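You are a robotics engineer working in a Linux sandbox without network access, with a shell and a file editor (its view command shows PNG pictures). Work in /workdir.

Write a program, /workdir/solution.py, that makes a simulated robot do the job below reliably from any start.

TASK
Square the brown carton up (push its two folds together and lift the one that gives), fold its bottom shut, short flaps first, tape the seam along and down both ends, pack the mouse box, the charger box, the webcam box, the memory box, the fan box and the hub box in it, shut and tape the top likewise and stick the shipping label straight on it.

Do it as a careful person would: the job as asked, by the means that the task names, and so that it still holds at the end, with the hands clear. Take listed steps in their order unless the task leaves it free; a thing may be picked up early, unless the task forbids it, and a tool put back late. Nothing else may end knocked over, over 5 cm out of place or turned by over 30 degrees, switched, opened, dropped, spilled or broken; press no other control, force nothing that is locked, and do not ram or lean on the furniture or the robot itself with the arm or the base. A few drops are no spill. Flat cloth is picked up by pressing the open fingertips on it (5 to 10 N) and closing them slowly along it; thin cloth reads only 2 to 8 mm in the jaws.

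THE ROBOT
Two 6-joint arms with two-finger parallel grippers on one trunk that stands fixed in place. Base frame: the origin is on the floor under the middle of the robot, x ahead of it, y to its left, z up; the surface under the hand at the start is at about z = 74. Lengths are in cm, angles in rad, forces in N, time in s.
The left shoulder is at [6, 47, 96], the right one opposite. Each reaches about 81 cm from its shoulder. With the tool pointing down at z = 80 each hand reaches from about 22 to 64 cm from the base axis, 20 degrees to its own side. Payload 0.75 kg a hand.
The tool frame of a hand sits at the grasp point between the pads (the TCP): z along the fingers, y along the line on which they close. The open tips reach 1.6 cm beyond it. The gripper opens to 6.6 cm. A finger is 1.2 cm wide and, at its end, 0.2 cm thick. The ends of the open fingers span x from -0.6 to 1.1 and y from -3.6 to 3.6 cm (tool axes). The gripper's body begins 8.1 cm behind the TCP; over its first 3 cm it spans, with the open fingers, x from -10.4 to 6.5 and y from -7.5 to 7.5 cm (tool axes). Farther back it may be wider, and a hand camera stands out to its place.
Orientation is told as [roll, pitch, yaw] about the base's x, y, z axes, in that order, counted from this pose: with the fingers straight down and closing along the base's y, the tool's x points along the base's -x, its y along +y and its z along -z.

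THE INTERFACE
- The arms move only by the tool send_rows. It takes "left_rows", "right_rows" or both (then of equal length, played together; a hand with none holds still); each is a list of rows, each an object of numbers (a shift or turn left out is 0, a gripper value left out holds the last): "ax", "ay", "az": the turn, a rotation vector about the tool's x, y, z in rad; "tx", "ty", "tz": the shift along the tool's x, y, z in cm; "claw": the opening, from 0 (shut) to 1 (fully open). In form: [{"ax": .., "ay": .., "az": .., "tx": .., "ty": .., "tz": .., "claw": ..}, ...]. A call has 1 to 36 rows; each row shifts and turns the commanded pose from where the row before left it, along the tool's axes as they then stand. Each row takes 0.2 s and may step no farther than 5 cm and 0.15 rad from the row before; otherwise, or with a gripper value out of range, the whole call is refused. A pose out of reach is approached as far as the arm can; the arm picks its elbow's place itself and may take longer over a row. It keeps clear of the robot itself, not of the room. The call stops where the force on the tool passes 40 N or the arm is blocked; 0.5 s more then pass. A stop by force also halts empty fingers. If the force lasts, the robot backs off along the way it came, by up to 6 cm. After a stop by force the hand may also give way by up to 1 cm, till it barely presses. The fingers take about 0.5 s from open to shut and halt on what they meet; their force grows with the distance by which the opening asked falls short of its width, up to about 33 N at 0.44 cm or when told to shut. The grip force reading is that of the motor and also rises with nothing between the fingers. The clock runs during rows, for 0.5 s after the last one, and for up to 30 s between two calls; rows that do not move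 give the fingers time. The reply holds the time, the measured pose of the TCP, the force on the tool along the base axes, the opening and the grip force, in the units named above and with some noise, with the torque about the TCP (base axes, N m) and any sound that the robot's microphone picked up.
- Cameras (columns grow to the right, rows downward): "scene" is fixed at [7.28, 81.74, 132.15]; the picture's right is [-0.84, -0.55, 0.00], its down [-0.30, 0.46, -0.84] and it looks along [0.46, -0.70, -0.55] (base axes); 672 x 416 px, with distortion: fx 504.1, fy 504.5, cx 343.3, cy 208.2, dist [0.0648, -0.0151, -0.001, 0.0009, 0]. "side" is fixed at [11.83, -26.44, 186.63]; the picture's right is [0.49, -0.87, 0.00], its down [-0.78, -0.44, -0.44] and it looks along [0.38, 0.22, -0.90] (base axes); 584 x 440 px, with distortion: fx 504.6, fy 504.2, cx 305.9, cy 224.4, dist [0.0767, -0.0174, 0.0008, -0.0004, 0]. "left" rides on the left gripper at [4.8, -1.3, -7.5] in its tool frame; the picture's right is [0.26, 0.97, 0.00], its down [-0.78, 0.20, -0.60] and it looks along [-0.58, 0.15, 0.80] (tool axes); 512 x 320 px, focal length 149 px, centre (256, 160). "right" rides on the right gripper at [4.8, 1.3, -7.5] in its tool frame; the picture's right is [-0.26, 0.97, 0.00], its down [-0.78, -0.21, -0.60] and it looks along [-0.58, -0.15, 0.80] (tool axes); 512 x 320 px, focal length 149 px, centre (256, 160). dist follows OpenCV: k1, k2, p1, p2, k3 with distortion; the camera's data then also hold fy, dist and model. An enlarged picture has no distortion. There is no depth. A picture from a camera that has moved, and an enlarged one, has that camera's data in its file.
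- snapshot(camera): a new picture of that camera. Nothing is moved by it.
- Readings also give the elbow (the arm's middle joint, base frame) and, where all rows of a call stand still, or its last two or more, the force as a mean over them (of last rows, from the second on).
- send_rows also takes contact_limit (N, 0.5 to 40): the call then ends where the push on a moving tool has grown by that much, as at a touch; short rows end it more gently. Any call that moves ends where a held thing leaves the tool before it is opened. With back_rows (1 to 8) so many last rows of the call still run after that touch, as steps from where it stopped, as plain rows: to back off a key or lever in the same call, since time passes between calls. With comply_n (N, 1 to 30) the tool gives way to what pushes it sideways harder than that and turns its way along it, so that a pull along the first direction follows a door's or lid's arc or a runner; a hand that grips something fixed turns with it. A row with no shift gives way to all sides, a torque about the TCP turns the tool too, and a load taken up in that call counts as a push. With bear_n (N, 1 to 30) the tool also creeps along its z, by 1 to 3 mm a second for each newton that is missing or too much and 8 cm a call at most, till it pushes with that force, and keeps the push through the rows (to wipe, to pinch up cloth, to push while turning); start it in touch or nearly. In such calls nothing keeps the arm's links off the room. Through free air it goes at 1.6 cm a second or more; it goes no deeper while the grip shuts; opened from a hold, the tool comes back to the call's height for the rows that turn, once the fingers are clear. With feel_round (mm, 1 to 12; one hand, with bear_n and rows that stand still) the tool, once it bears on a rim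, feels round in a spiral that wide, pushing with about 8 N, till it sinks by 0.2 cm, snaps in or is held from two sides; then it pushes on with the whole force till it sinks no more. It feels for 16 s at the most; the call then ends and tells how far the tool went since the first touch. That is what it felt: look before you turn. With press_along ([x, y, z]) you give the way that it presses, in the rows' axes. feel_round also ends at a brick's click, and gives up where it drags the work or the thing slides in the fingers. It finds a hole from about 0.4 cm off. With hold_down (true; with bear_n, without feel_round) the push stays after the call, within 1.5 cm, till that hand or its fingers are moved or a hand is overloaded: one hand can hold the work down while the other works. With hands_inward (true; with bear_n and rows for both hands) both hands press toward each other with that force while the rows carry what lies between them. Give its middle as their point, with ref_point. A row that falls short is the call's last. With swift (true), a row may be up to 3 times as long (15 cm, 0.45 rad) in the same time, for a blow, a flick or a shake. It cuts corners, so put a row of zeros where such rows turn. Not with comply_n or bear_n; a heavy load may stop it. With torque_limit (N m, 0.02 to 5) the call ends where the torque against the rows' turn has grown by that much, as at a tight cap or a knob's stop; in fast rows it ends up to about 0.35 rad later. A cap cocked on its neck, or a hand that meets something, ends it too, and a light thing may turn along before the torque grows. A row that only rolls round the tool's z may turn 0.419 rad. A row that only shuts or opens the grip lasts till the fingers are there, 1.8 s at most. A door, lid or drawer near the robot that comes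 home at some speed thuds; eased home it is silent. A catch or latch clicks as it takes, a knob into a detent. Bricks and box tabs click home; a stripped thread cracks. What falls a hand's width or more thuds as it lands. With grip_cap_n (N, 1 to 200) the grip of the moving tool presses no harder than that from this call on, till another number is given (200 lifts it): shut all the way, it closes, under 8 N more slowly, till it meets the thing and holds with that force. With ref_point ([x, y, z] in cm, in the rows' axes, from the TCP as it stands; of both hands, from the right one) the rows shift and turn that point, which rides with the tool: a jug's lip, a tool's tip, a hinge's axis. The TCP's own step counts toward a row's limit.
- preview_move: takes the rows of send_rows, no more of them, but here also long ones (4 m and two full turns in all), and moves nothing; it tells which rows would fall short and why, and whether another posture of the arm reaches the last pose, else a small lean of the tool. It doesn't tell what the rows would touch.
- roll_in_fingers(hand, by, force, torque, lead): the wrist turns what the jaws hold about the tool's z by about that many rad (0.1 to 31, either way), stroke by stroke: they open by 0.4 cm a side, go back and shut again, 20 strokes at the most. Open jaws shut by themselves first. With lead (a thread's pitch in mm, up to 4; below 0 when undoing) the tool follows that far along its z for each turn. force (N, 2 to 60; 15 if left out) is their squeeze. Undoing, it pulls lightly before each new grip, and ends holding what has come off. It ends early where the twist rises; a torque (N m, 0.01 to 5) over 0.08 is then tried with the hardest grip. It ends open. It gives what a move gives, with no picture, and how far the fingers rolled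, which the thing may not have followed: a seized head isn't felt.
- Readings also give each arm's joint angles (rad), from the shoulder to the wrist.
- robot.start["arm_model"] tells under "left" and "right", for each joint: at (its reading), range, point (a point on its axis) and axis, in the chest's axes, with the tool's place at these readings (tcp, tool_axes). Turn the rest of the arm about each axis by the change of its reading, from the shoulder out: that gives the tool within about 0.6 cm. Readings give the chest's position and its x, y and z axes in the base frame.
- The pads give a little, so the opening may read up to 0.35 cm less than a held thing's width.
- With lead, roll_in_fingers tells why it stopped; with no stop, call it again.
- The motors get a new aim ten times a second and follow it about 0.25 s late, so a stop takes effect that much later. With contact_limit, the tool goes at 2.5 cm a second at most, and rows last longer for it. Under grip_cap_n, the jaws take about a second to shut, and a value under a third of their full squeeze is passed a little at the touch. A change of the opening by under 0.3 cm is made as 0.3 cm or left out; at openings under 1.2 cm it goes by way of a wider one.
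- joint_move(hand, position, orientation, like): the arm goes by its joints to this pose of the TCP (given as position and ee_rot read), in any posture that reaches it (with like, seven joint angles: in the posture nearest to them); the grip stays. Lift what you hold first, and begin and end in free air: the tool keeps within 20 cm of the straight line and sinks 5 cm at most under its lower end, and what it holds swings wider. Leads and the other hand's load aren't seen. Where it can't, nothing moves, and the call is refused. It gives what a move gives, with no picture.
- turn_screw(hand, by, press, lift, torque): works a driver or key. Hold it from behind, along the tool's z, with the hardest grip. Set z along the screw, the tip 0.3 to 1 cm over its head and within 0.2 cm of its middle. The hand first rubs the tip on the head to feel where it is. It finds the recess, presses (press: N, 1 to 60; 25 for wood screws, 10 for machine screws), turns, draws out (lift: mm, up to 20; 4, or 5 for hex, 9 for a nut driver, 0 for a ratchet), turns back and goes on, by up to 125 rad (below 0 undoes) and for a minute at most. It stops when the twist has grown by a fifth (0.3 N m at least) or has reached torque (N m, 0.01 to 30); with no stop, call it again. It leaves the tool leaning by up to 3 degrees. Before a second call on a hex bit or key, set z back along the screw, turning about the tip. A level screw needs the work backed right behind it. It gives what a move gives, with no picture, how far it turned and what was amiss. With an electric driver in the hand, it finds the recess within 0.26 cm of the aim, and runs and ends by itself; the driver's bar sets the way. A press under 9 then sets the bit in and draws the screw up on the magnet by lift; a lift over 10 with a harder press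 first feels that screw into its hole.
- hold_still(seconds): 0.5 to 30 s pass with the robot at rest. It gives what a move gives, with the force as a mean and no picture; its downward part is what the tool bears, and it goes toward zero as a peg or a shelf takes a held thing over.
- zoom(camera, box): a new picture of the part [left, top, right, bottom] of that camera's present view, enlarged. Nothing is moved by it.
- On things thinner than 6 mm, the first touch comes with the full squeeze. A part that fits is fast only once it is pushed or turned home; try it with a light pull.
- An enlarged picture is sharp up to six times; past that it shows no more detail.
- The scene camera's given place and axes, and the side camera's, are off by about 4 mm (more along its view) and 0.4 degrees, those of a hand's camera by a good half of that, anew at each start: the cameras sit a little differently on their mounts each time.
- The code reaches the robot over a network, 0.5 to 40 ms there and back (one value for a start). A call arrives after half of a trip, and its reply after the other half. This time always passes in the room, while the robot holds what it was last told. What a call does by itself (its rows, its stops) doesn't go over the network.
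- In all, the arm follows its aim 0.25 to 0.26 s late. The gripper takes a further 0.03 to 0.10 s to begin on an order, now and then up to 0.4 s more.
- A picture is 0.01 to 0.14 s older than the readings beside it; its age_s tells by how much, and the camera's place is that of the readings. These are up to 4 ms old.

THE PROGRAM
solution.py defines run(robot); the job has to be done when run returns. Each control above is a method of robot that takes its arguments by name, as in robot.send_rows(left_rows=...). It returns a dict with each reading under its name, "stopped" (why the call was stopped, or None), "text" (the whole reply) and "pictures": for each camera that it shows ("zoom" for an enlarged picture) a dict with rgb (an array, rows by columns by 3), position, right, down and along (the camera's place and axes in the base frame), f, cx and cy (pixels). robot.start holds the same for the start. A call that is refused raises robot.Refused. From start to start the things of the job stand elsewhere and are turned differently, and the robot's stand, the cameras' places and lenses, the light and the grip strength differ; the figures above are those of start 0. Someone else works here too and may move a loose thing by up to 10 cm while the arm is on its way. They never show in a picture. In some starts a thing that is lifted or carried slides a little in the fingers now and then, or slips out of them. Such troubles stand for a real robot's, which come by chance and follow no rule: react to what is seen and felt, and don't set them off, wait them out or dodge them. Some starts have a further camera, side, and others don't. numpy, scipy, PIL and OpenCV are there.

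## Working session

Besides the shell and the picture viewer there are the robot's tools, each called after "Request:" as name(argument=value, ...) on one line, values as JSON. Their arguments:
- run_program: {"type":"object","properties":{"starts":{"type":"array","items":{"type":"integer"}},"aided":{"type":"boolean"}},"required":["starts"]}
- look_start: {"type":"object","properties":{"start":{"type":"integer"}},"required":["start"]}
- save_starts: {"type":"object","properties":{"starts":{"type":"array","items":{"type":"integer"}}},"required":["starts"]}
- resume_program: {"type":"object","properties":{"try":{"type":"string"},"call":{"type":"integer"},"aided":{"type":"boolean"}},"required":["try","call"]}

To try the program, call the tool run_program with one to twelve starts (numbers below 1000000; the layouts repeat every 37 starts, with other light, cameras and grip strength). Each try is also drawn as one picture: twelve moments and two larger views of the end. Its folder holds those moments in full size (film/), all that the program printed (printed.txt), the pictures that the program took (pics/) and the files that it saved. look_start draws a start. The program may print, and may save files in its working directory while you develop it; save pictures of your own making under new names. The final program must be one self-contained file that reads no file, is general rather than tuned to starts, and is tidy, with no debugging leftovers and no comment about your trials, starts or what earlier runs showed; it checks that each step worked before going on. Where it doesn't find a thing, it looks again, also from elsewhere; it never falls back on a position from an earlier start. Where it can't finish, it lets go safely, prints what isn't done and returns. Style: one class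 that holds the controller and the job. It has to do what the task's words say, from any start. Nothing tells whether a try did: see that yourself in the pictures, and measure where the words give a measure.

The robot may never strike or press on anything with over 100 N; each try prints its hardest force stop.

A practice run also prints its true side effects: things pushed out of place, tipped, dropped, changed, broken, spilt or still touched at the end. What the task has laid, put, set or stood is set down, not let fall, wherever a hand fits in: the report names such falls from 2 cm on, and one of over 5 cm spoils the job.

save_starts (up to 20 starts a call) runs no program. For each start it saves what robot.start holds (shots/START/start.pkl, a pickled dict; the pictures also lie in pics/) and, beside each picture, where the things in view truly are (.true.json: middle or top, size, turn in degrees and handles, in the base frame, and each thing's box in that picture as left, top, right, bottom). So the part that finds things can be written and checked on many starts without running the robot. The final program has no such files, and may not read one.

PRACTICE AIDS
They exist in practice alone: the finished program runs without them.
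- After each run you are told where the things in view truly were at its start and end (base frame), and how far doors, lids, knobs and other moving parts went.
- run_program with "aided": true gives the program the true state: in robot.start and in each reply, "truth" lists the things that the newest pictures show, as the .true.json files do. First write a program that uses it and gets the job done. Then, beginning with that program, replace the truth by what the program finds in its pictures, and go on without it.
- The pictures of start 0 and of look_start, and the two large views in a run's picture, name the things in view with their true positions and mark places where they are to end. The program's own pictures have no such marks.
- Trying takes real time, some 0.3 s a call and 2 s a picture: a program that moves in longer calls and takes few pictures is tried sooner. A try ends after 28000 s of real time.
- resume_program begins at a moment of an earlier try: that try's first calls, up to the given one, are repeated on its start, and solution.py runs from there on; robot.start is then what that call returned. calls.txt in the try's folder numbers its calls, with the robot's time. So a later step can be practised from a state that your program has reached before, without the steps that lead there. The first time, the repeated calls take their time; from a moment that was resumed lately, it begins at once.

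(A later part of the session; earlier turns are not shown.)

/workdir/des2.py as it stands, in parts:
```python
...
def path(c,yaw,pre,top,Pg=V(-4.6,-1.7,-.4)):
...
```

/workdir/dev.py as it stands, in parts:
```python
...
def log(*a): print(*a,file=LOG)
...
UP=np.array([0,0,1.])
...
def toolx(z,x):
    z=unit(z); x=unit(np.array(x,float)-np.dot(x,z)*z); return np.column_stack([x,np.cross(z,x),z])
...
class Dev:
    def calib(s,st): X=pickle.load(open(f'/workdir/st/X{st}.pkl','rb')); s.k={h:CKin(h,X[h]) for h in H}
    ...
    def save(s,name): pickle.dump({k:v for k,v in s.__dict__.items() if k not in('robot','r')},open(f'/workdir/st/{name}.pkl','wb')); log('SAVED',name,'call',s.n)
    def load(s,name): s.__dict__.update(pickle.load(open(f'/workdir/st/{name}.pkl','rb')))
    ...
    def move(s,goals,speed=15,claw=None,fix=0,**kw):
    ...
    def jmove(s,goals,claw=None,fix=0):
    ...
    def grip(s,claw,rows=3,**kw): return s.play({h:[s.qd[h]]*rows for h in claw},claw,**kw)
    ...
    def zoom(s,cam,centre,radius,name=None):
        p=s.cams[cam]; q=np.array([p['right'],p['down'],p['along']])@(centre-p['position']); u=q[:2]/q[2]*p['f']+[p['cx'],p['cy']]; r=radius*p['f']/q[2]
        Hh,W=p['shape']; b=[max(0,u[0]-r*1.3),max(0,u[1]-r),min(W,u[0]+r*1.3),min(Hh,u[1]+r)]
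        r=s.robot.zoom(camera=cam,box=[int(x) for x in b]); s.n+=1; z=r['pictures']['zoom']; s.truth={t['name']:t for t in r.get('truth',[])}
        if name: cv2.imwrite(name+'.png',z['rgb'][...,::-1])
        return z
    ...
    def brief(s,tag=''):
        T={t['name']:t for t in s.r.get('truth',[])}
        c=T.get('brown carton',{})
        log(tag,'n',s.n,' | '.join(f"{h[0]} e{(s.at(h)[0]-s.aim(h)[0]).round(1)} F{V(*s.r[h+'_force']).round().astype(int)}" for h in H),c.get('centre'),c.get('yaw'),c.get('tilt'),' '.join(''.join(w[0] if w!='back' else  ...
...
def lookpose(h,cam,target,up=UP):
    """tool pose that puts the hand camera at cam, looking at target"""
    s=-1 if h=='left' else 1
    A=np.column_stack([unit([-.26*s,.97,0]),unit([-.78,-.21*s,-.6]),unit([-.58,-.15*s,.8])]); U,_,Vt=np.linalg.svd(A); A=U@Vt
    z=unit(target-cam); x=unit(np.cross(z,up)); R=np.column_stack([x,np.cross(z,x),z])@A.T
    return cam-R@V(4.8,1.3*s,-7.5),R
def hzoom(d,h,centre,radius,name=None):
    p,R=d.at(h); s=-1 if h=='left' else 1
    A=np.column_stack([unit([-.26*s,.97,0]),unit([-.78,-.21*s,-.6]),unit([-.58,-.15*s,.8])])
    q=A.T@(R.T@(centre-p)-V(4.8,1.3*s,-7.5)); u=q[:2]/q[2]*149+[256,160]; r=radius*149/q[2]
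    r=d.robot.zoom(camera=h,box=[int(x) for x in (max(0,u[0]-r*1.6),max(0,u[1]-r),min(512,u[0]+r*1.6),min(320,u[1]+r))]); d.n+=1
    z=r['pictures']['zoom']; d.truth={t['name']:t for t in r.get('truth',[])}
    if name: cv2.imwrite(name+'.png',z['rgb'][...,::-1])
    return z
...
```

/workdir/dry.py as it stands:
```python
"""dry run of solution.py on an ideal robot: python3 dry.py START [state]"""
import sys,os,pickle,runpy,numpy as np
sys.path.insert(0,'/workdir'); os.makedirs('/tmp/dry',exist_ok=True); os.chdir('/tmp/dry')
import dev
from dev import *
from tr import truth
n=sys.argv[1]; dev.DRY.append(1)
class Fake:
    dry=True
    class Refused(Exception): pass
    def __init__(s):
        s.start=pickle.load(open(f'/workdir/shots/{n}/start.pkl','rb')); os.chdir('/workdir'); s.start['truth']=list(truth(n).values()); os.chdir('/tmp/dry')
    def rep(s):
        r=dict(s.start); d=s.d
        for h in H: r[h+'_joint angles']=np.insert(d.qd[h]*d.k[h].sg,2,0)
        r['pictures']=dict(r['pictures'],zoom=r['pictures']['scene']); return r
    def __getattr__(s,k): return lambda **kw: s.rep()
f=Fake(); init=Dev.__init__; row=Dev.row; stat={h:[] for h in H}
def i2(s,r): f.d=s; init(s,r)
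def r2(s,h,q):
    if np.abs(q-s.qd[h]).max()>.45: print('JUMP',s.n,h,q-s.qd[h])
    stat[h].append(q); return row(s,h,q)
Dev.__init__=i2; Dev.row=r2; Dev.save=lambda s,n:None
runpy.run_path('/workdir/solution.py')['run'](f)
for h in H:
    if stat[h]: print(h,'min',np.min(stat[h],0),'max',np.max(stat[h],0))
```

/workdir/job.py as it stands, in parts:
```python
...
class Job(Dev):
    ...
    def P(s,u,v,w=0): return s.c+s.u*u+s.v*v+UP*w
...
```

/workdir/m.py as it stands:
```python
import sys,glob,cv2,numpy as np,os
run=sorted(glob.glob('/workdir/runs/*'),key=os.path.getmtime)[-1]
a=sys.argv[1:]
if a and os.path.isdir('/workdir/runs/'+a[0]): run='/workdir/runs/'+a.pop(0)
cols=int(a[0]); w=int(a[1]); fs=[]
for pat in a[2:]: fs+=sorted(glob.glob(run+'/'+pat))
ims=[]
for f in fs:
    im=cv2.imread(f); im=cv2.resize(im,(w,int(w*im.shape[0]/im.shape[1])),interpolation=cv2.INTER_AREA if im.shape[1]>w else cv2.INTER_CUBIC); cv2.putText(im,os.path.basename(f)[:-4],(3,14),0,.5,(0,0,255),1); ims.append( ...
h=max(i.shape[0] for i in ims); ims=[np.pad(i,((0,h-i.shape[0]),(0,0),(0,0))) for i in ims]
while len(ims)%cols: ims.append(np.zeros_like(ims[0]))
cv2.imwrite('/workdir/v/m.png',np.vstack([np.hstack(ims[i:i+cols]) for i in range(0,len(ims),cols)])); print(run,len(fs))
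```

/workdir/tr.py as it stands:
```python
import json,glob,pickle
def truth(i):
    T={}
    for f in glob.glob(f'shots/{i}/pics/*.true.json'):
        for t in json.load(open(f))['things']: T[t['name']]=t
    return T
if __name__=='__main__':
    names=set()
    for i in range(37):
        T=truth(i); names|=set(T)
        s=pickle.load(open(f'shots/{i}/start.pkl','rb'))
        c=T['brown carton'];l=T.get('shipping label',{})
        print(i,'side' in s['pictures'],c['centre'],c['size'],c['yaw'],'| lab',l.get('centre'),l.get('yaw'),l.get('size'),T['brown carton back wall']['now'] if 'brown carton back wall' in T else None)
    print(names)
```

```bash
cd /workdir; ./lg | cut -c1-190; python3 m.py 4 400 'pl.png' '[a-f][cs].png'
```

```text
a n 465 l e[-0.1 -0.   0.5] F[ 1  1 -2] | r e[-0.1  0.  -0.1] F[-6  0  3] [36.4, -13.1, 79.2] 178.0 90 
    2.97 {'name': 'shipping label', 'centre': [64.2, -56.7, 81.5], 'size': [7.6, 11.4, 0.0], 'yaw': -97.0, 'tilt': 0, 'foot_top_z': [81.4, 81.6]}
SAVED l0 call 465
b n 468 l e[-0.1 -0.   0.6] F[ 2  0 -1] | r e[ 0.4 -0.3  1.2] F[-13   1  16] [36.4, -13.1, 79.2] 178.0 90 
    0.07 {'name': 'shipping label', 'centre': [64.5, -56.7, 82.4], 'size': [7.6, 11.4, 0.0], 'yaw': -94.0, 'tilt': 0, 'foot_top_z': [81.5, 83.3]}
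c n 471 l e[-0.1 -0.   0.6] F[ 1  0 -1] | r e[-0.  -0.1 -0.3] F[ 0  1 -3] [36.4, -13.1, 79.2] 178.0 90 
    0.0 {'name': 'shipping label', 'centre': [64.6, -56.7, 83.2], 'size': [7.6, 11.4, 0.0], 'yaw': -95.0, 'tilt': 16, 'foot_top_z': [81.5, 84.9]}
d n 474 l e[-0.2 -0.   0.6] F[ 2  0 -1] | r e[ 0.   0.1 -0.2] F[ 0  0 -4] [36.4, -13.1, 79.2] 178.0 90 
    0.0 {'name': 'shipping label', 'centre': [65.5, -56.7, 85.3], 'size': [7.6, 11.4, 0.0], 'yaw': -95.0, 'tilt': 43, 'foot_top_z': [81.5, 89.0]}
e n 477 l e[-0.2 -0.   0.6] F[ 2  0 -1] | r e[ 0.1 -0.1 -0.2] F[ 0  0 -3] [36.4, -13.1, 79.2] 178.0 90 
    0.0 {'name': 'shipping label', 'centre': [66.8, -57.0, 90.9], 'size': [7.6, 11.4, 0.0], 'yaw': -95.0, 'tilt': 46, 'foot_top_z': [87.0, 94.9]}
SAVED l1 call 477
f n 480 l e[-0.2 -0.   0.7] F[ 1  0 -1] | r e[ 0.1 -0.3 -0. ] F[-2 -8  0] [36.4, -13.1, 79.2] 178.0 90 ktf=90 kw=90 fbf=90 ftf=90 ltf=90 lw=90 rbf=90 rtf=90 rw=90
    0.0 {'name': 'shipping label', 'centre': [35.2, -9.1, 94.0], 'size': [7.6, 11.4, 0.0], 'yaw': -90.0, 'tilt': 47, 'foot_top_z': [90.1, 98.0]}
SAVED l2 call 480
/workdir/runs/066_start4 13
```

View /workdir/v/m.png

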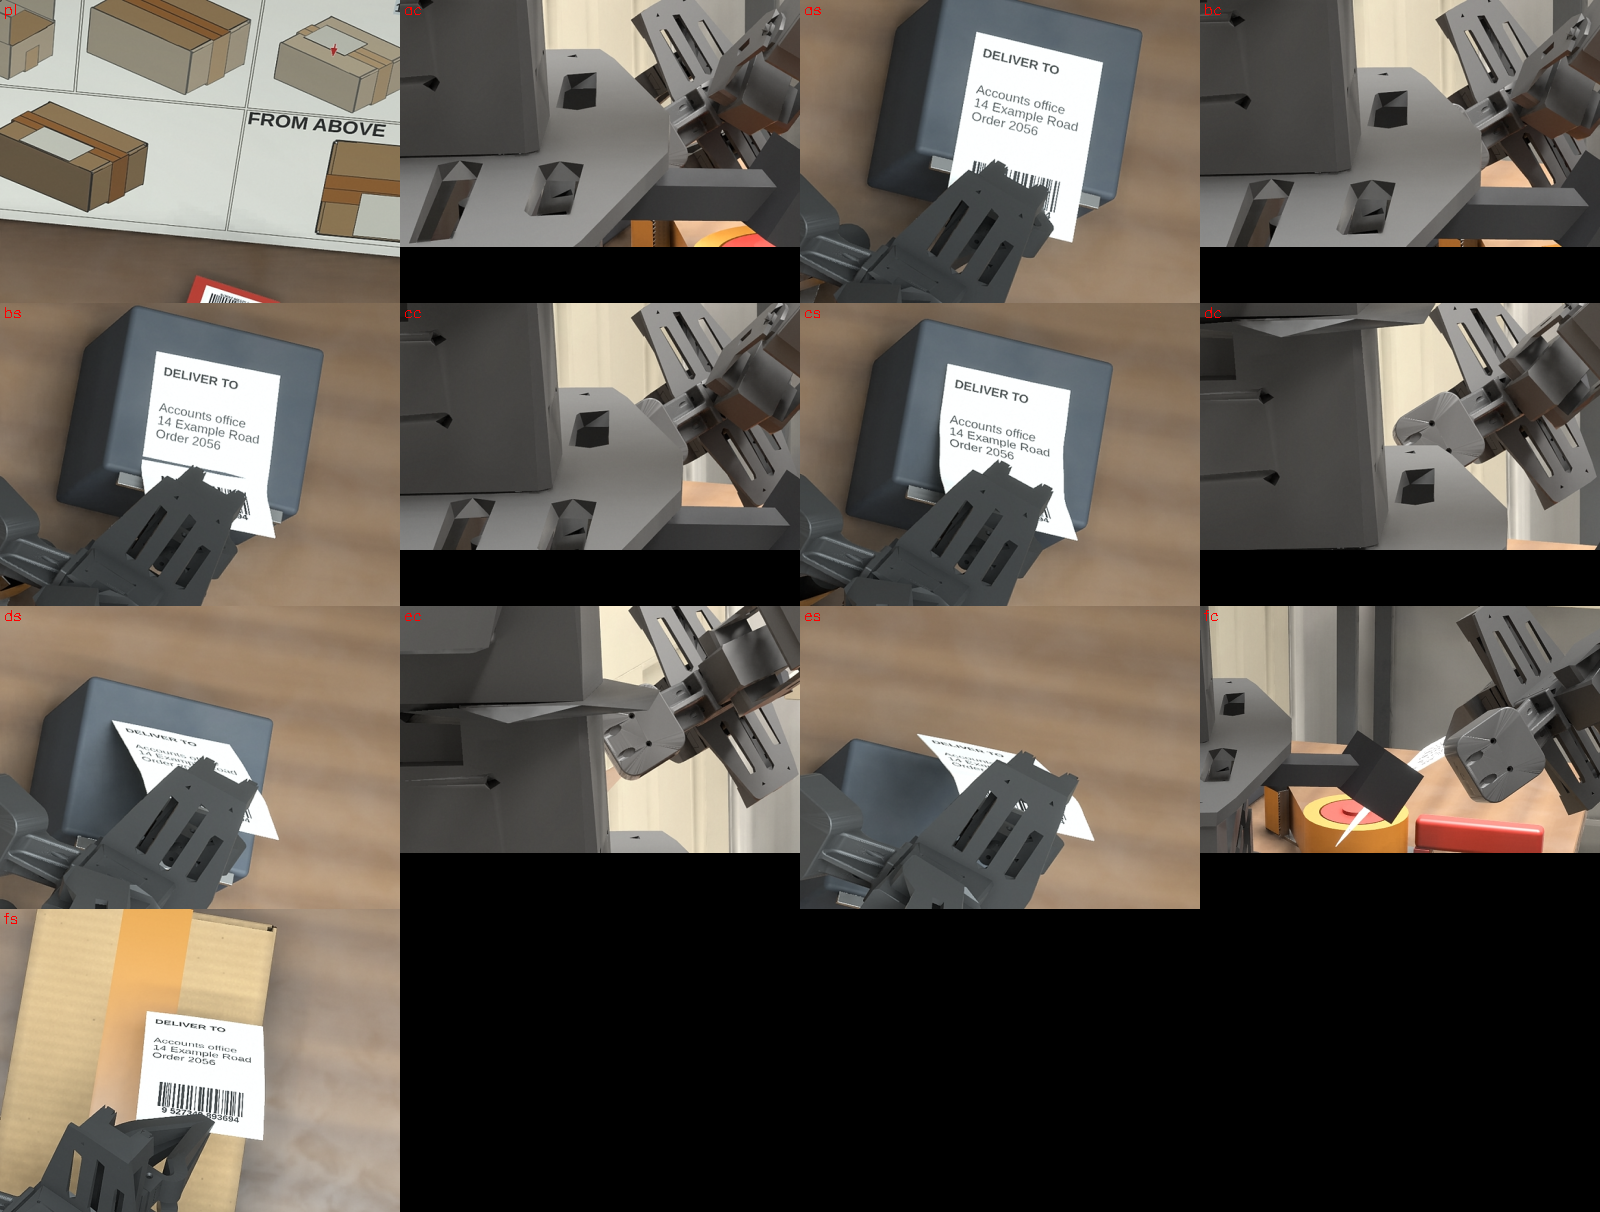

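```bash
cd /workdir
cat > solution.py <<'E'
import sys; sys.path.insert(0,'/workdir')
from job import *
def run(robot):
    d=Job(robot); d.load('l2'); d.calib(4); f=d.u
    def pose(tip,f,t,psi=-.5,sg=-1): z=f*np.cos(t)-UP*np.sin(t); R=toolx(z,sg*np.cross(UP,f))@Ry(psi*sg); return tip-1.6*R[:,2],R
    d.jmove({L:lookpose(L,d.P(6,17,9),d.P(0,-4,2))},claw={L:1})
    def pic(tag): hzoom(d,L,d.P(0,-4,2),7,tag+'c'); d.zoom('side',d.P(0,-4),9,tag+'s'); d.brief(tag); log('   ',d.r['right_width'],d.truth.get('shipping label'))
    def arc(a,r=9.8): a=np.radians(a); return pose(d.P(5.7-r*np.cos(a),-4.05,r*np.sin(a)),f,.6)
    d.move({Rt:(arc(47)[0]+2*UP,arc(47)[1])},fix=.15); pic('a')
    d.move({Rt:[arc(47),arc(35)]},3); pic('b')
    d.move({Rt:[arc(20),arc(8)]},3); pic('c'); d.save('l3')
    d.grip({Rt:.2},5); pic('d')
    d.move({Rt:(arc(8)[0]-3*f+.3*UP,arc(8)[1])},3); pic('e'); d.move({Rt:(arc(8)[0]-5*f+8*UP,arc(8)[1])},6); pic('f'); d.save('l4')
E
python3 dry.py 4; cat /tmp/dry/log.txt | tail -2
```

```text
left min [-0.54 -0.33  1.48 -2.04  1.6  -0.42] max [ 0.26  0.97  1.93 -0.1   1.66 -0.02]
right min [ 1.32  0.64  1.28 -1.05  1.59  0.2 ] max [ 1.47  0.79  1.39 -0.97  1.76  0.43]
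f n 499 l e[0. 0. 0.] F[0 0 0] | r e[0. 0. 0.] F[0 0 1] [44.5, 1.3, 74.2] -91.0 0 kbf=0 ktf=0 kw=178 fbf=0 lbf=0 ltf=0 lw=2
    6.6 {'name': 'shipping label', 'centre': [64.2, -56.7, 81.5], 'size': [7.6, 11.4, 0.0], 'yaw': -97.0, 'tilt': 0, 'foot_top_z': [81.4, 81.6]}
```

Request:
resume_program(try="066_start4", call=480, aided=true)

```text
start 4: the program ran to its end; ended at 936 s after 20 calls; force stops 0; side effects: none; picture: runs/067_start4/film.png
truly, at the start (base frame, cm): brown carton middle [44.5, 1.3, 74.2], turned -91.0 degrees; mouse box middle [33.2, 18.3, 75.9], turned -71.0 degrees; brown carton inside top [40.0, 1.3, 82.3], turned -91.0 degrees; charger box middle [42.4, 34.0, 75.7], turned -69.0 degrees; webcam box middle [63.4, 16.1, 76.3], turned -46.0 degrees; memory box middle [45.3, 21.3, 75.0], turned 156.0 degrees; fan box middle [65.4, -11.1, 75.2], turned 79.0 degrees; hub box middle [55.2, 27.7, 75.2], turned -3.0 degrees; shipping label middle [64.2, -56.7, 81.5], turned -97.0 degrees; brown carton back bottom flap middle [35.2, -14.6, 75.1], turned to 0.0 degrees (shut 90.0, open 0.0); brown carton back wall middle [44.3, -14.7, 75.1], turned to 178.0 degrees (shut 90.0, open 0.0); brown carton front bottom flap middle [35.3, 1.4, 74.2], turned to 0.0 degrees (shut 90.0, open 0.0); brown carton left bottom flap middle [35.8, 4.4, 74.8], turned to 0.0 degrees (shut 90.0, open 0.0); brown carton left wall middle [44.5, 4.3, 74.8], turned to 2.0 degrees (shut 90.0, open 0.0); brown carton back top flap middle [53.4, -14.8, 75.1], turned to 0.0 degrees (shut 90.0, open 0.0); brown carton left top flap middle [53.3, 4.2, 74.8], turned to 0.0 degrees (shut 90.0, open 0.0)
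truly, at the end (base frame, cm): brown carton middle [36.4, -13.2, 79.2], turned 178.0 degrees; fan box middle [65.4, -11.1, 75.2], turned 79.0 degrees; shipping label middle [36.6, -9.0, 84.5], turned -90.0 degrees; brown carton back top flap middle [36.7, -0.9, 84.3], turned to 90.2 degrees (shut 90.0, open 0.0); brown carton right top flap middle [29.5, -4.8, 83.9], turned to 90.0 degrees (shut 90.0, open 0.0); brown carton left top flap middle [43.7, -5.2, 83.9], turned to 90.0 degrees (shut 90.0, open 0.0); brown carton back wall middle [36.9, 3.2, 79.2], turned to 90.0 degrees (shut 90.0, open 0.0); brown carton front top flap middle [36.5, -9.1, 84.3], turned to 90.2 degrees (shut 90.0, open 0.0); brown carton right wall middle [25.4, -4.7, 79.2], turned to 90.0 degrees (shut 90.0, open 0.0); brown carton left wall middle [47.8, -5.3, 79.2], turned to 90.0 degrees (shut 90.0, open 0.0); brown carton back bottom flap middle [36.7, -0.9, 74.2], turned to 90.0 degrees (shut 90.0, open 0.0); red tape gun middle [42.8, -42.5, 76.9], turned -1.0 degrees; carton leaflet middle [81.6, -10.2, 87.3], turned -88.0 degrees
truly, parts that move: brown carton back bottom flap turns from 90 (shut) to 0 (open) degrees: 0 at the start, 0 to 90 on the way, 90 at the end; brown carton back wall turns from 90 (shut) to 0 (open) degrees: 178 at the start, 90 to 178 on the way, 90 at the end; brown carton front bottom flap turns from 90 (shut) to 0 (open) degrees: 0 at the start, 0 to 90 on the way, 90 at the end; brown carton left bottom flap turns from 90 (shut) to 0 (open) degrees: 0 at the start, 0 to 0 on the way, 0 at the end; brown carton left wall turns from 90 (shut) to 0 (open) degrees: 2 at the start, 2 to 90 on the way, 90 at the end; brown carton back top flap turns from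 90 (shut) to 0 (open) degrees: 0 at the start, 0 to 90.3 on the way, 90.2 at the end; brown carton left top flap turns from 90 (shut) to 0 (open) degrees: 0 at the start, 0 to 90 on the way, 90 at the end; brown carton right top flap turns from 90 (shut) to 0 (open) degrees: 90 at the start, 90 to 90 on the way, 90 at the end
```

```bash
cd /workdir; ./lg | cut -c1-190; python3 m.py 4 400 '[a-f][cs].png'
```

```text
a n 485 l e[-0.1 -0.2  0.1] F[-5  2  4] | r e[-0.1 -0.  -0. ] F[-2 -6  1] [36.4, -13.1, 79.2] 178.0 90 kbf=90 ktf=90 kw=90 fbf=90 ftf=90 ltf=90 lw=90 rtf=90 rw=90
    0.0 {'name': 'shipping label', 'centre': [38.3, -9.0, 90.2], 'size': [7.6, 11.4, 0.0], 'yaw': -90.0, 'tilt': 46, 'foot_top_z': [86.3, 94.1]}
b n 488 l e[-0.1 -0.2  0.1] F[-4  2  3] | r e[-0.   0.  -0.2] F[0 1 2] [36.4, -13.1, 79.2] 178.0 90 kbf=90 ktf=90 kw=90 fbf=90 ftf=90 ltf=90 lw=90 rtf=90 rw=90
    0.0 {'name': 'shipping label', 'centre': [37.8, -9.0, 87.5], 'size': [7.6, 11.4, 0.0], 'yaw': -90.0, 'tilt': 33, 'foot_top_z': [84.5, 90.5]}
c n 491 l e[-0.1 -0.2  0.1] F[-3  2  4] | r e[ 0.2 -0.1  0.2] F[1 0 6] [36.4, -13.2, 79.2] 178.0 90 kbf=90 ktf=90 kw=90 fbf=90 ftf=90 ltf=90 lw=90 rtf=90 rw=90
    0.0 {'name': 'shipping label', 'centre': [36.9, -9.0, 85.5], 'size': [7.6, 11.4, 0.0], 'yaw': -90.0, 'tilt': 1, 'foot_top_z': [84.5, 86.6]}
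SAVED l3 call 491
d n 494 l e[-0.1 -0.2  0.1] F[-3  1  3] | r e[-0.1 -0.1 -0.3] F[0 2 2] [36.4, -13.2, 79.2] 178.0 90 kbf=90 ktf=90 kw=90 fbf=90 ftf=90 ltf=90 lw=90 rtf=90 rw=90
    1.32 {'name': 'shipping label', 'centre': [36.7, -9.0, 84.9], 'size': [7.6, 11.4, 0.0], 'yaw': -90.0, 'tilt': 3, 'foot_top_z': [84.4, 85.4]}
e n 497 l e[-0.1 -0.2  0.1] F[-2  0  3] | r e[ 0.1 -0.2 -0.2] F[ 1  6 -3] [36.4, -13.2, 79.2] 178.0 90 kbf=90 ktf=90 kw=90 fbf=90 ftf=90 ltf=90 lw=90 rtf=90 rw=90
    1.32 {'name': 'shipping label', 'centre': [36.6, -9.0, 84.5], 'size': [7.6, 11.4, 0.0], 'yaw': -90.0, 'tilt': 0, 'foot_top_z': [84.4, 84.5]}
f n 500 l e[-0.1 -0.2 -0. ] F[-2  1  2] | r e[-0.  -0.1 -0.2] F[ 0 -1 -4] [36.4, -13.2, 79.2] 178.0 90 kbf=90 ktf=90 kw=90 fbf=90 ftf=90 ltf=90 lw=90 rtf=90 rw=90
    1.32 {'name': 'shipping label', 'centre': [36.6, -9.0, 84.5], 'size': [7.6, 11.4, 0.0], 'yaw': -90.0, 'tilt': 0, 'foot_top_z': [84.4, 84.5]}
SAVED l4 call 500
/workdir/runs/067_start4 12
```

View /workdir/v/m.png

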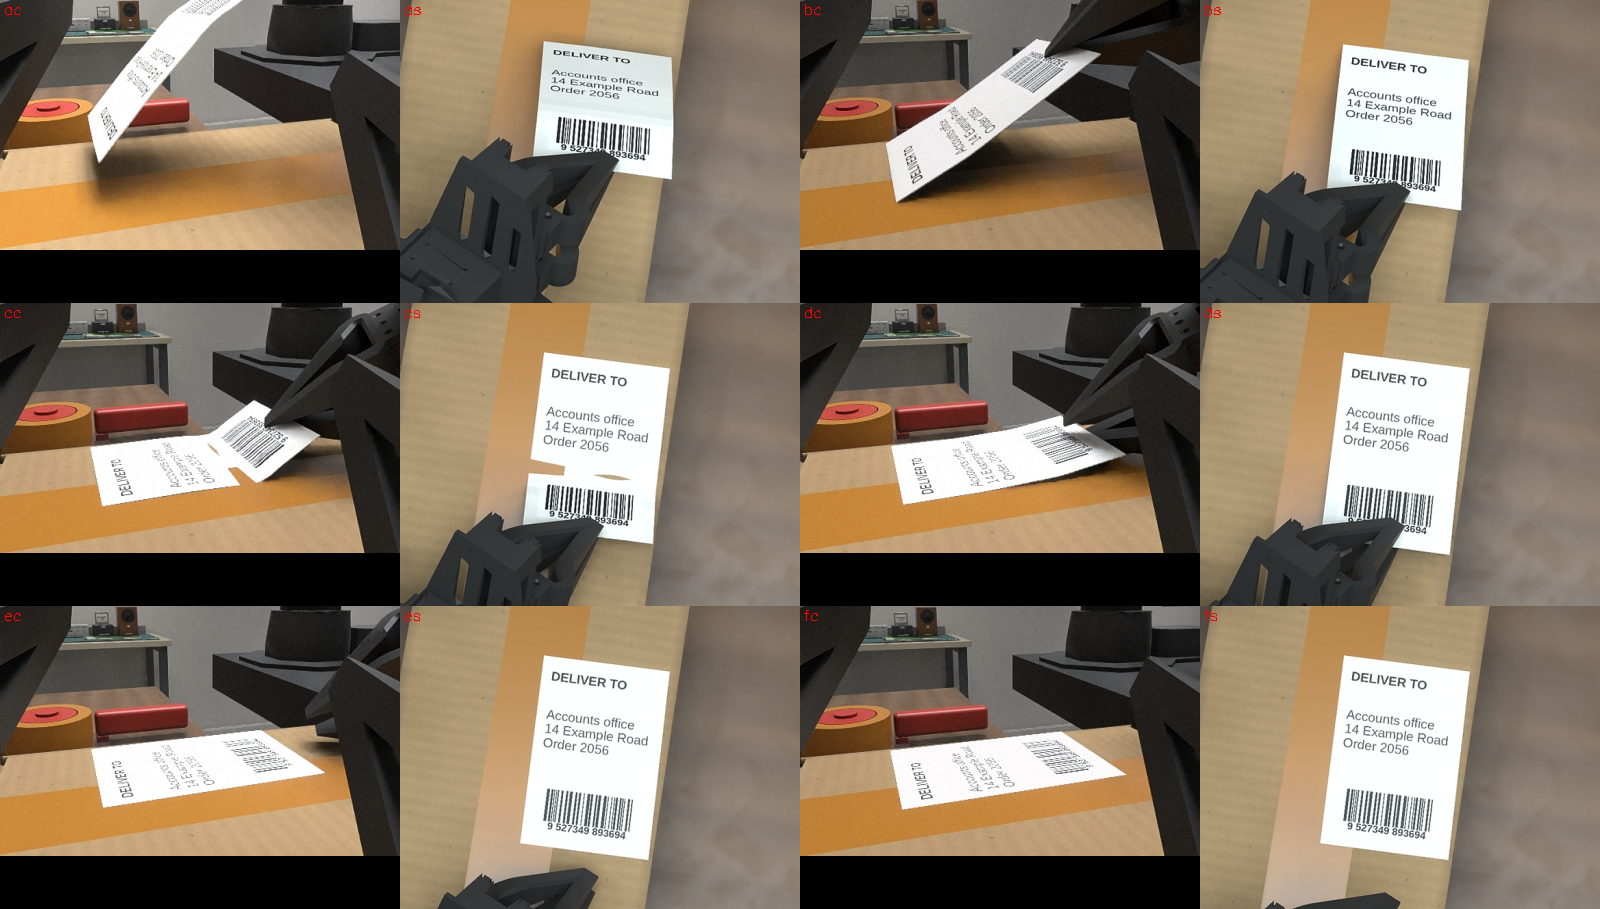

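```bash
cd /workdir
python3 - <<'E'
import cv2,glob,numpy as np
S=list(range(37))+[1000,2001,3002,4003,5004]
ims=[]
for i in S:
    im=cv2.resize(cv2.imread(f'shots/{i}/pics/000_side.png'),(266,200),interpolation=cv2.INTER_AREA); cv2.putText(im,str(i),(3,14),0,.5,(0,0,255),1); ims.append(im)
cv2.imwrite('v/m.png',np.vstack([np.hstack(ims[i:i+7]) for i in range(0,42,7)]))
ims=[]
for i in S:
    im=cv2.resize(cv2.imread(f'shots/{i}/pics/000_scene.png'),(266,165),interpolation=cv2.INTER_AREA); cv2.putText(im,str(i),(3,14),0,.5,(0,0,255),1); ims.append(im)
cv2.imwrite('v/m2.png',np.vstack([np.hstack(ims[i:i+7]) for i in range(0,42,7)]))
E
```

```text
(no output)
```

View /workdir/v/m.png

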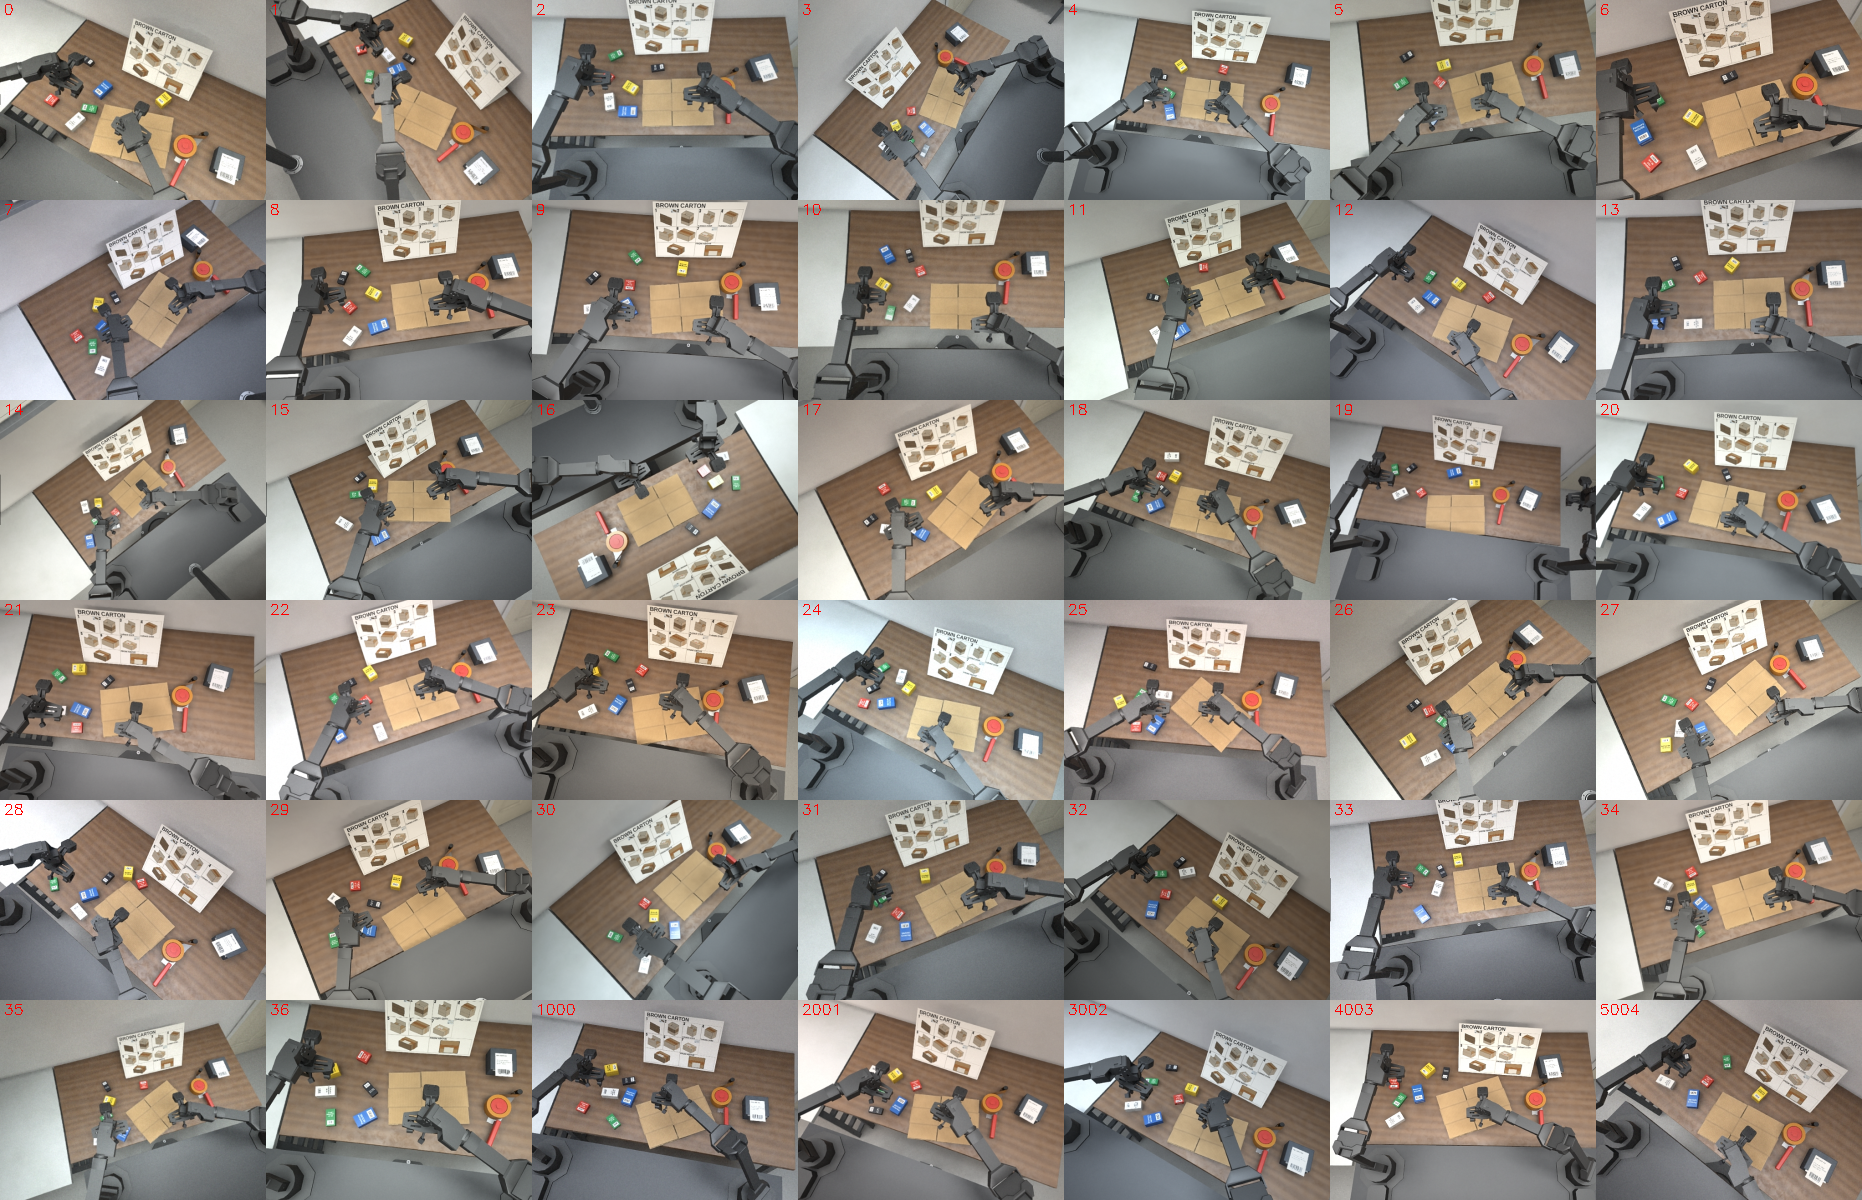

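View /workdir/v/m2.png

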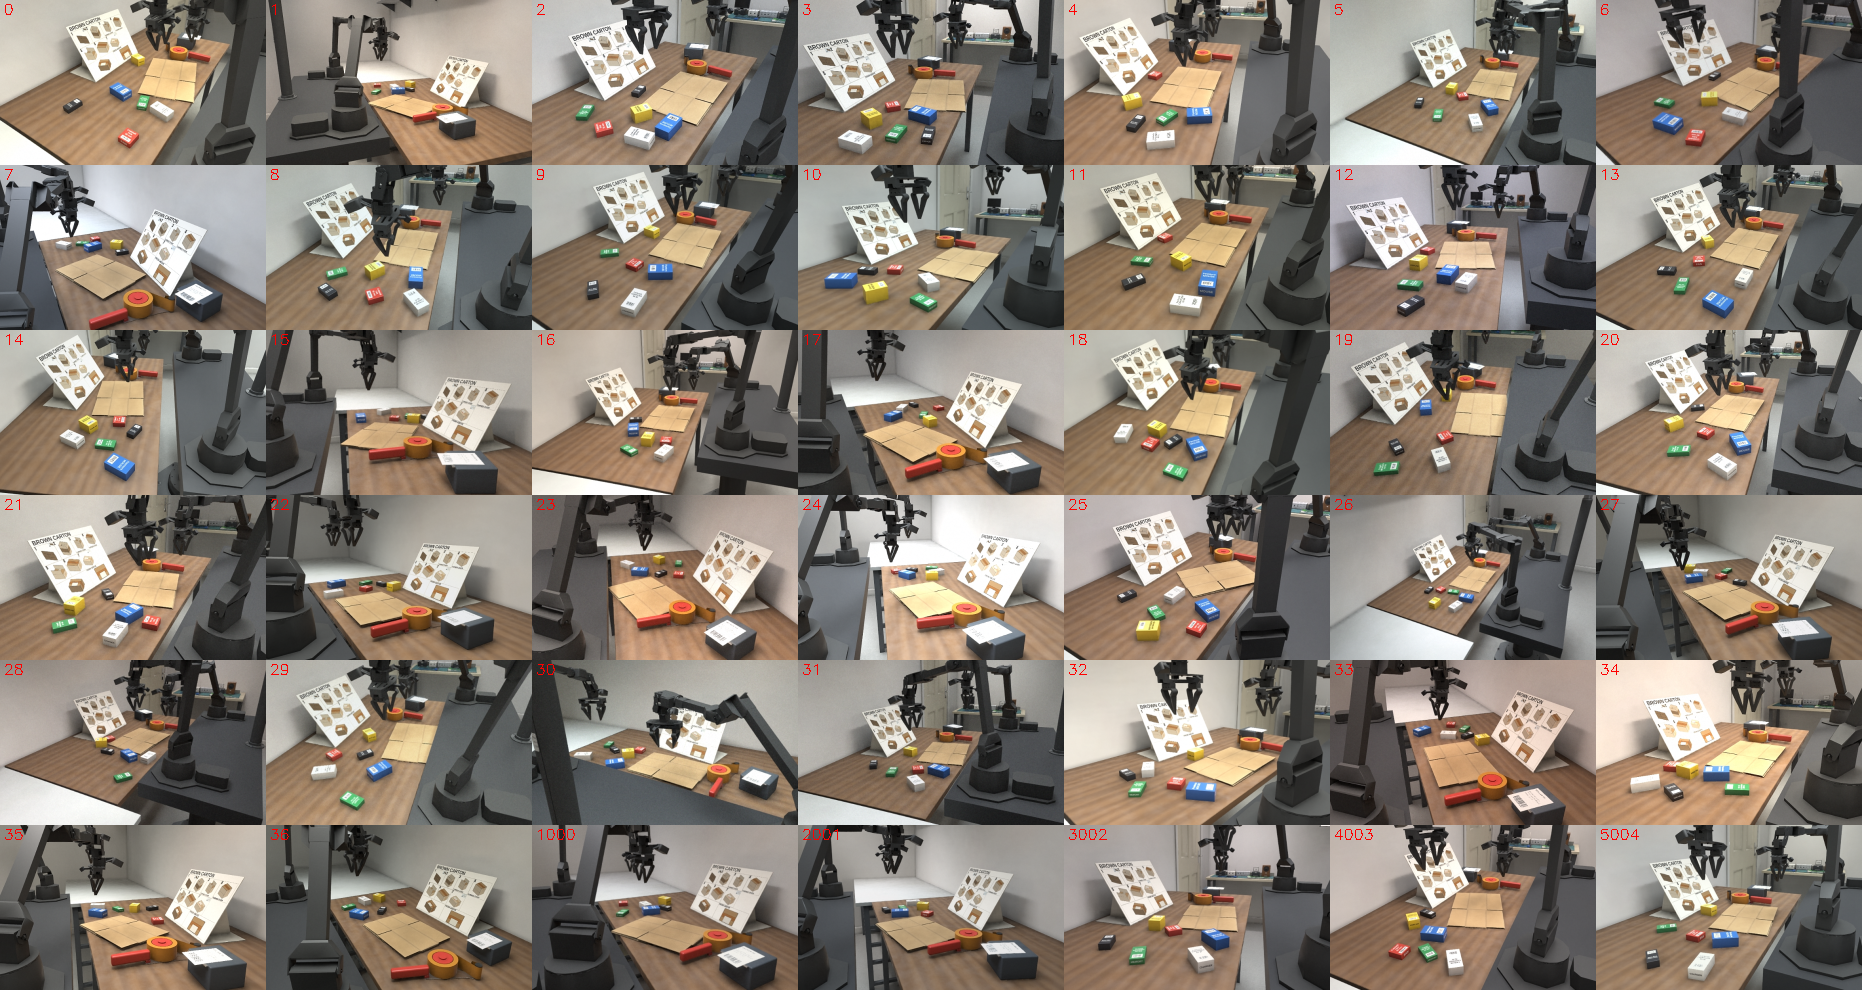

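```bash
cd /workdir && cat lay.py; cat runs/01[2345]_start4/solution.py; python3 lay.py; ls v
```

```text
import cv2,numpy as np
from tr import truth
ims=[]
COL={'mouse':(255,120,0),'charger':(200,200,200),'webcam':(0,220,240),'memory':(0,170,0),'fan':(0,0,255),'hub':(0,0,0)}
for i in range(37):
    T=truth(str(i)); k=1.75; im=np.full((int(66*k),int(140*k),3),255,np.uint8)
    P=lambda x,y:(int((72-y)*k),int((80-x)*k))
    def rect(c,a,b,yaw,col,th=-1,off=0):
        u=np.array([np.cos(np.radians(yaw)),np.sin(np.radians(yaw))]); v=np.array([-u[1],u[0]]); c=np.array(c[:2])+off*u
        p=np.array([P(*(c+u*a/2*s+v*b/2*t)) for s,t in((1,1),(1,-1),(-1,-1),(-1,1))]); cv2.fillPoly(im,[p],col) if th<0 else cv2.polylines(im,[p],True,col,1)
    if 'brown carton' in T: t=T['brown carton']; rect(t['centre'],38,26.2,t['yaw'],(150,200,230),off=8)
    for n,c in COL.items():
        if n+' box' in T: t=T[n+' box']; rect(t['centre'],t['size'][0],t['size'][1],t['yaw'],c)
    if 'shipping label' in T: t=T['shipping label']; rect(t['centre'],t['size'][0],t['size'][1],t['yaw'],(200,0,200),1)
    if 'red tape gun' in T: t=T['red tape gun']; rect(t['centre'],30,12,t['yaw'],(0,0,255),1)
    for y in (47,-47): cv2.circle(im,P(6,y),int(57*k),(180,180,180),1)
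    cv2.putText(im,str(i),(2,12),0,.4,(0,0,0),1); im[-1]=0; im[:,-1]=0; ims.append(im)
ims+=[ims[0]*0]*5
cv2.imwrite('v/m.png',np.vstack([np.hstack(ims[i:i+6]) for i in range(0,42,6)]))
import sys; sys.path.insert(0,'/workdir')
from dev import *
def run(robot):
    d=Dev(robot); d.load('a'); c,u,v=d.c,d.u,d.v
    def hand(sg,uu,z,tilt):
        zz=-UP*np.cos(tilt)+sg*u*np.sin(tilt); return c+u*uu+UP*z-zz*1.6, toolx(zz,-sg*u)
    def ph(n):
        d.zoom('scene',c+u*27+UP*2,5,n+'r')
        r=robot.zoom(camera='right',box=[170,80,350,190]); d.n+=1; cv2.imwrite(n+'c.png',r['pictures']['zoom']['rgb'][...,::-1]); d.snap('scene')
    d.move({L:hand(1,-12.0,.2,.35),Rt:hand(-1,28.0,.1,.55)}); d.brief()
    d.move({Rt:hand(-1,25,.1,.55),L:hand(1,-11.,.1,.35)},speed=4); d.brief()
    for i,z in enumerate((.3,.6,.9,1.2,1.5,1.8,2.2,2.8,3.5)):
        d.move({Rt:hand(-1,25-z*.15,z,.55)},speed=2); d.brief(z); log([(t['centre'],t['now']) for t in d.r['truth'] if t['name'].endswith('back wall')])
        if i in(1,3,5): ph(f'a{i}')
    d.save('b')
import sys; sys.path.insert(0,'/workdir')
from dev import *
def run(robot):
    d=Dev(robot); d.load('b'); c,u,v=d.c,d.u,d.v
    def hand(sg,uu,z,tilt):
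        zz=-UP*np.cos(tilt)+sg*u*np.sin(tilt); return c+u*uu+UP*z-zz*1.6, toolx(zz,-sg*u)
    for i,uu in enumerate((24,23.5,23,22.5,22,21.5,21)):
        d.move({Rt:hand(-1,uu,3.5+i*.2,.55)},speed=2); d.brief(uu)
    d.zoom('scene',c+u*5+UP*6,20,'a0')
    d.save('c')
import sys; sys.path.insert(0,'/workdir')
from dev import *
def run(robot):
    d=Dev(robot); d.load('c'); c,u,v=d.c,d.u,d.v
    def hand(sg,uu,z,tilt):
        zz=-UP*np.cos(tilt)+sg*u*np.sin(tilt); return c+u*uu+UP*z-zz*1.6, toolx(zz,-sg*u)
    def arc(a,r=15,push=0): a=np.radians(a); return hand(-1,10.3-push+r*np.cos(a),.3+r*np.sin(a),.55+a*.35)
    for a,r,p in ((25,15,2),(35,14.5,1),(45,14,.5),(55,14,0)):
        d.move({Rt:arc(a,r,p),L:hand(1,-11,1.,max(.35,np.radians(a-30)))},speed=4); d.brief(a)
    d.move({Rt:arc(30,14)},speed=4); d.brief('rel')
    for a in (60,70,80,90):
        d.move({Rt:arc(a,14),L:hand(1,-10.5,2.,np.radians(a-38))},speed=6); d.brief(a)
    d.zoom('scene',c+u*5+UP*6,22,'a0')
    d.move({Rt:arc(45,14)},speed=6); d.brief('rel')
    d.zoom('scene',c+u*5+UP*6,22,'a1')
    d.r=robot.hold_still(seconds=5); d.n+=1; d.brief()
    d.save('d')
import sys; sys.path.insert(0,'/workdir')
from dev import *
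def run(robot):
    d=Dev(robot); d.load('d')
    c=V(45.2,.6,74); a=np.radians(-96); u=V(np.cos(a),np.sin(a),0); v=np.cross(UP,u)
    def hand(sg,uu,z,tilt):
        zz=-UP*np.cos(tilt)+sg*u*np.sin(tilt); return c+u*uu+UP*z-zz*1.6, toolx(zz,-sg*u)
    def arc(a,r=15,push=0): a=np.radians(a); return hand(-1,11.-push+r*np.cos(a),.3+r*np.sin(a),min(1.1,.55+a*.35))
    t=np.radians(50); zz=np.sin(t)*(v*.8+u*.6)-UP*np.cos(t); R=toolx(zz,-UP); tip=c+u*0-v*12-zz*1.6
    p,R1=d.aim(L); d.move({L:[(p+UP*14-u*6,R1),(tip-v*6-u*5+UP*16,R),(tip-v*3+UP*3,R),(tip+UP*2,R)]},claw={L:0},fix=.3); d.brief()
    d.move({L:(tip+UP*0,R)},speed=4); d.brief()
    d.move({Rt:arc(20,14)},speed=5); d.brief('rel')
    d.zoom('scene',c+u*5+UP*6,22,'a0')
    for top in (90,110,125):
        d.move({Rt:[arc(a,13) for a in np.arange(30,top+1,5)]},speed=8); d.brief(top)
        d.zoom('scene',c+u*5+UP*6,22,f'a{top}')
        d.move({Rt:[arc(a,13) for a in np.arange(top,29,-5)]},speed=4); d.brief('rel')
        d.r=robot.hold_still(seconds=3); d.n+=1; d.brief()
    d.save('e')
m.png
m2.png
p.png
t.png
```

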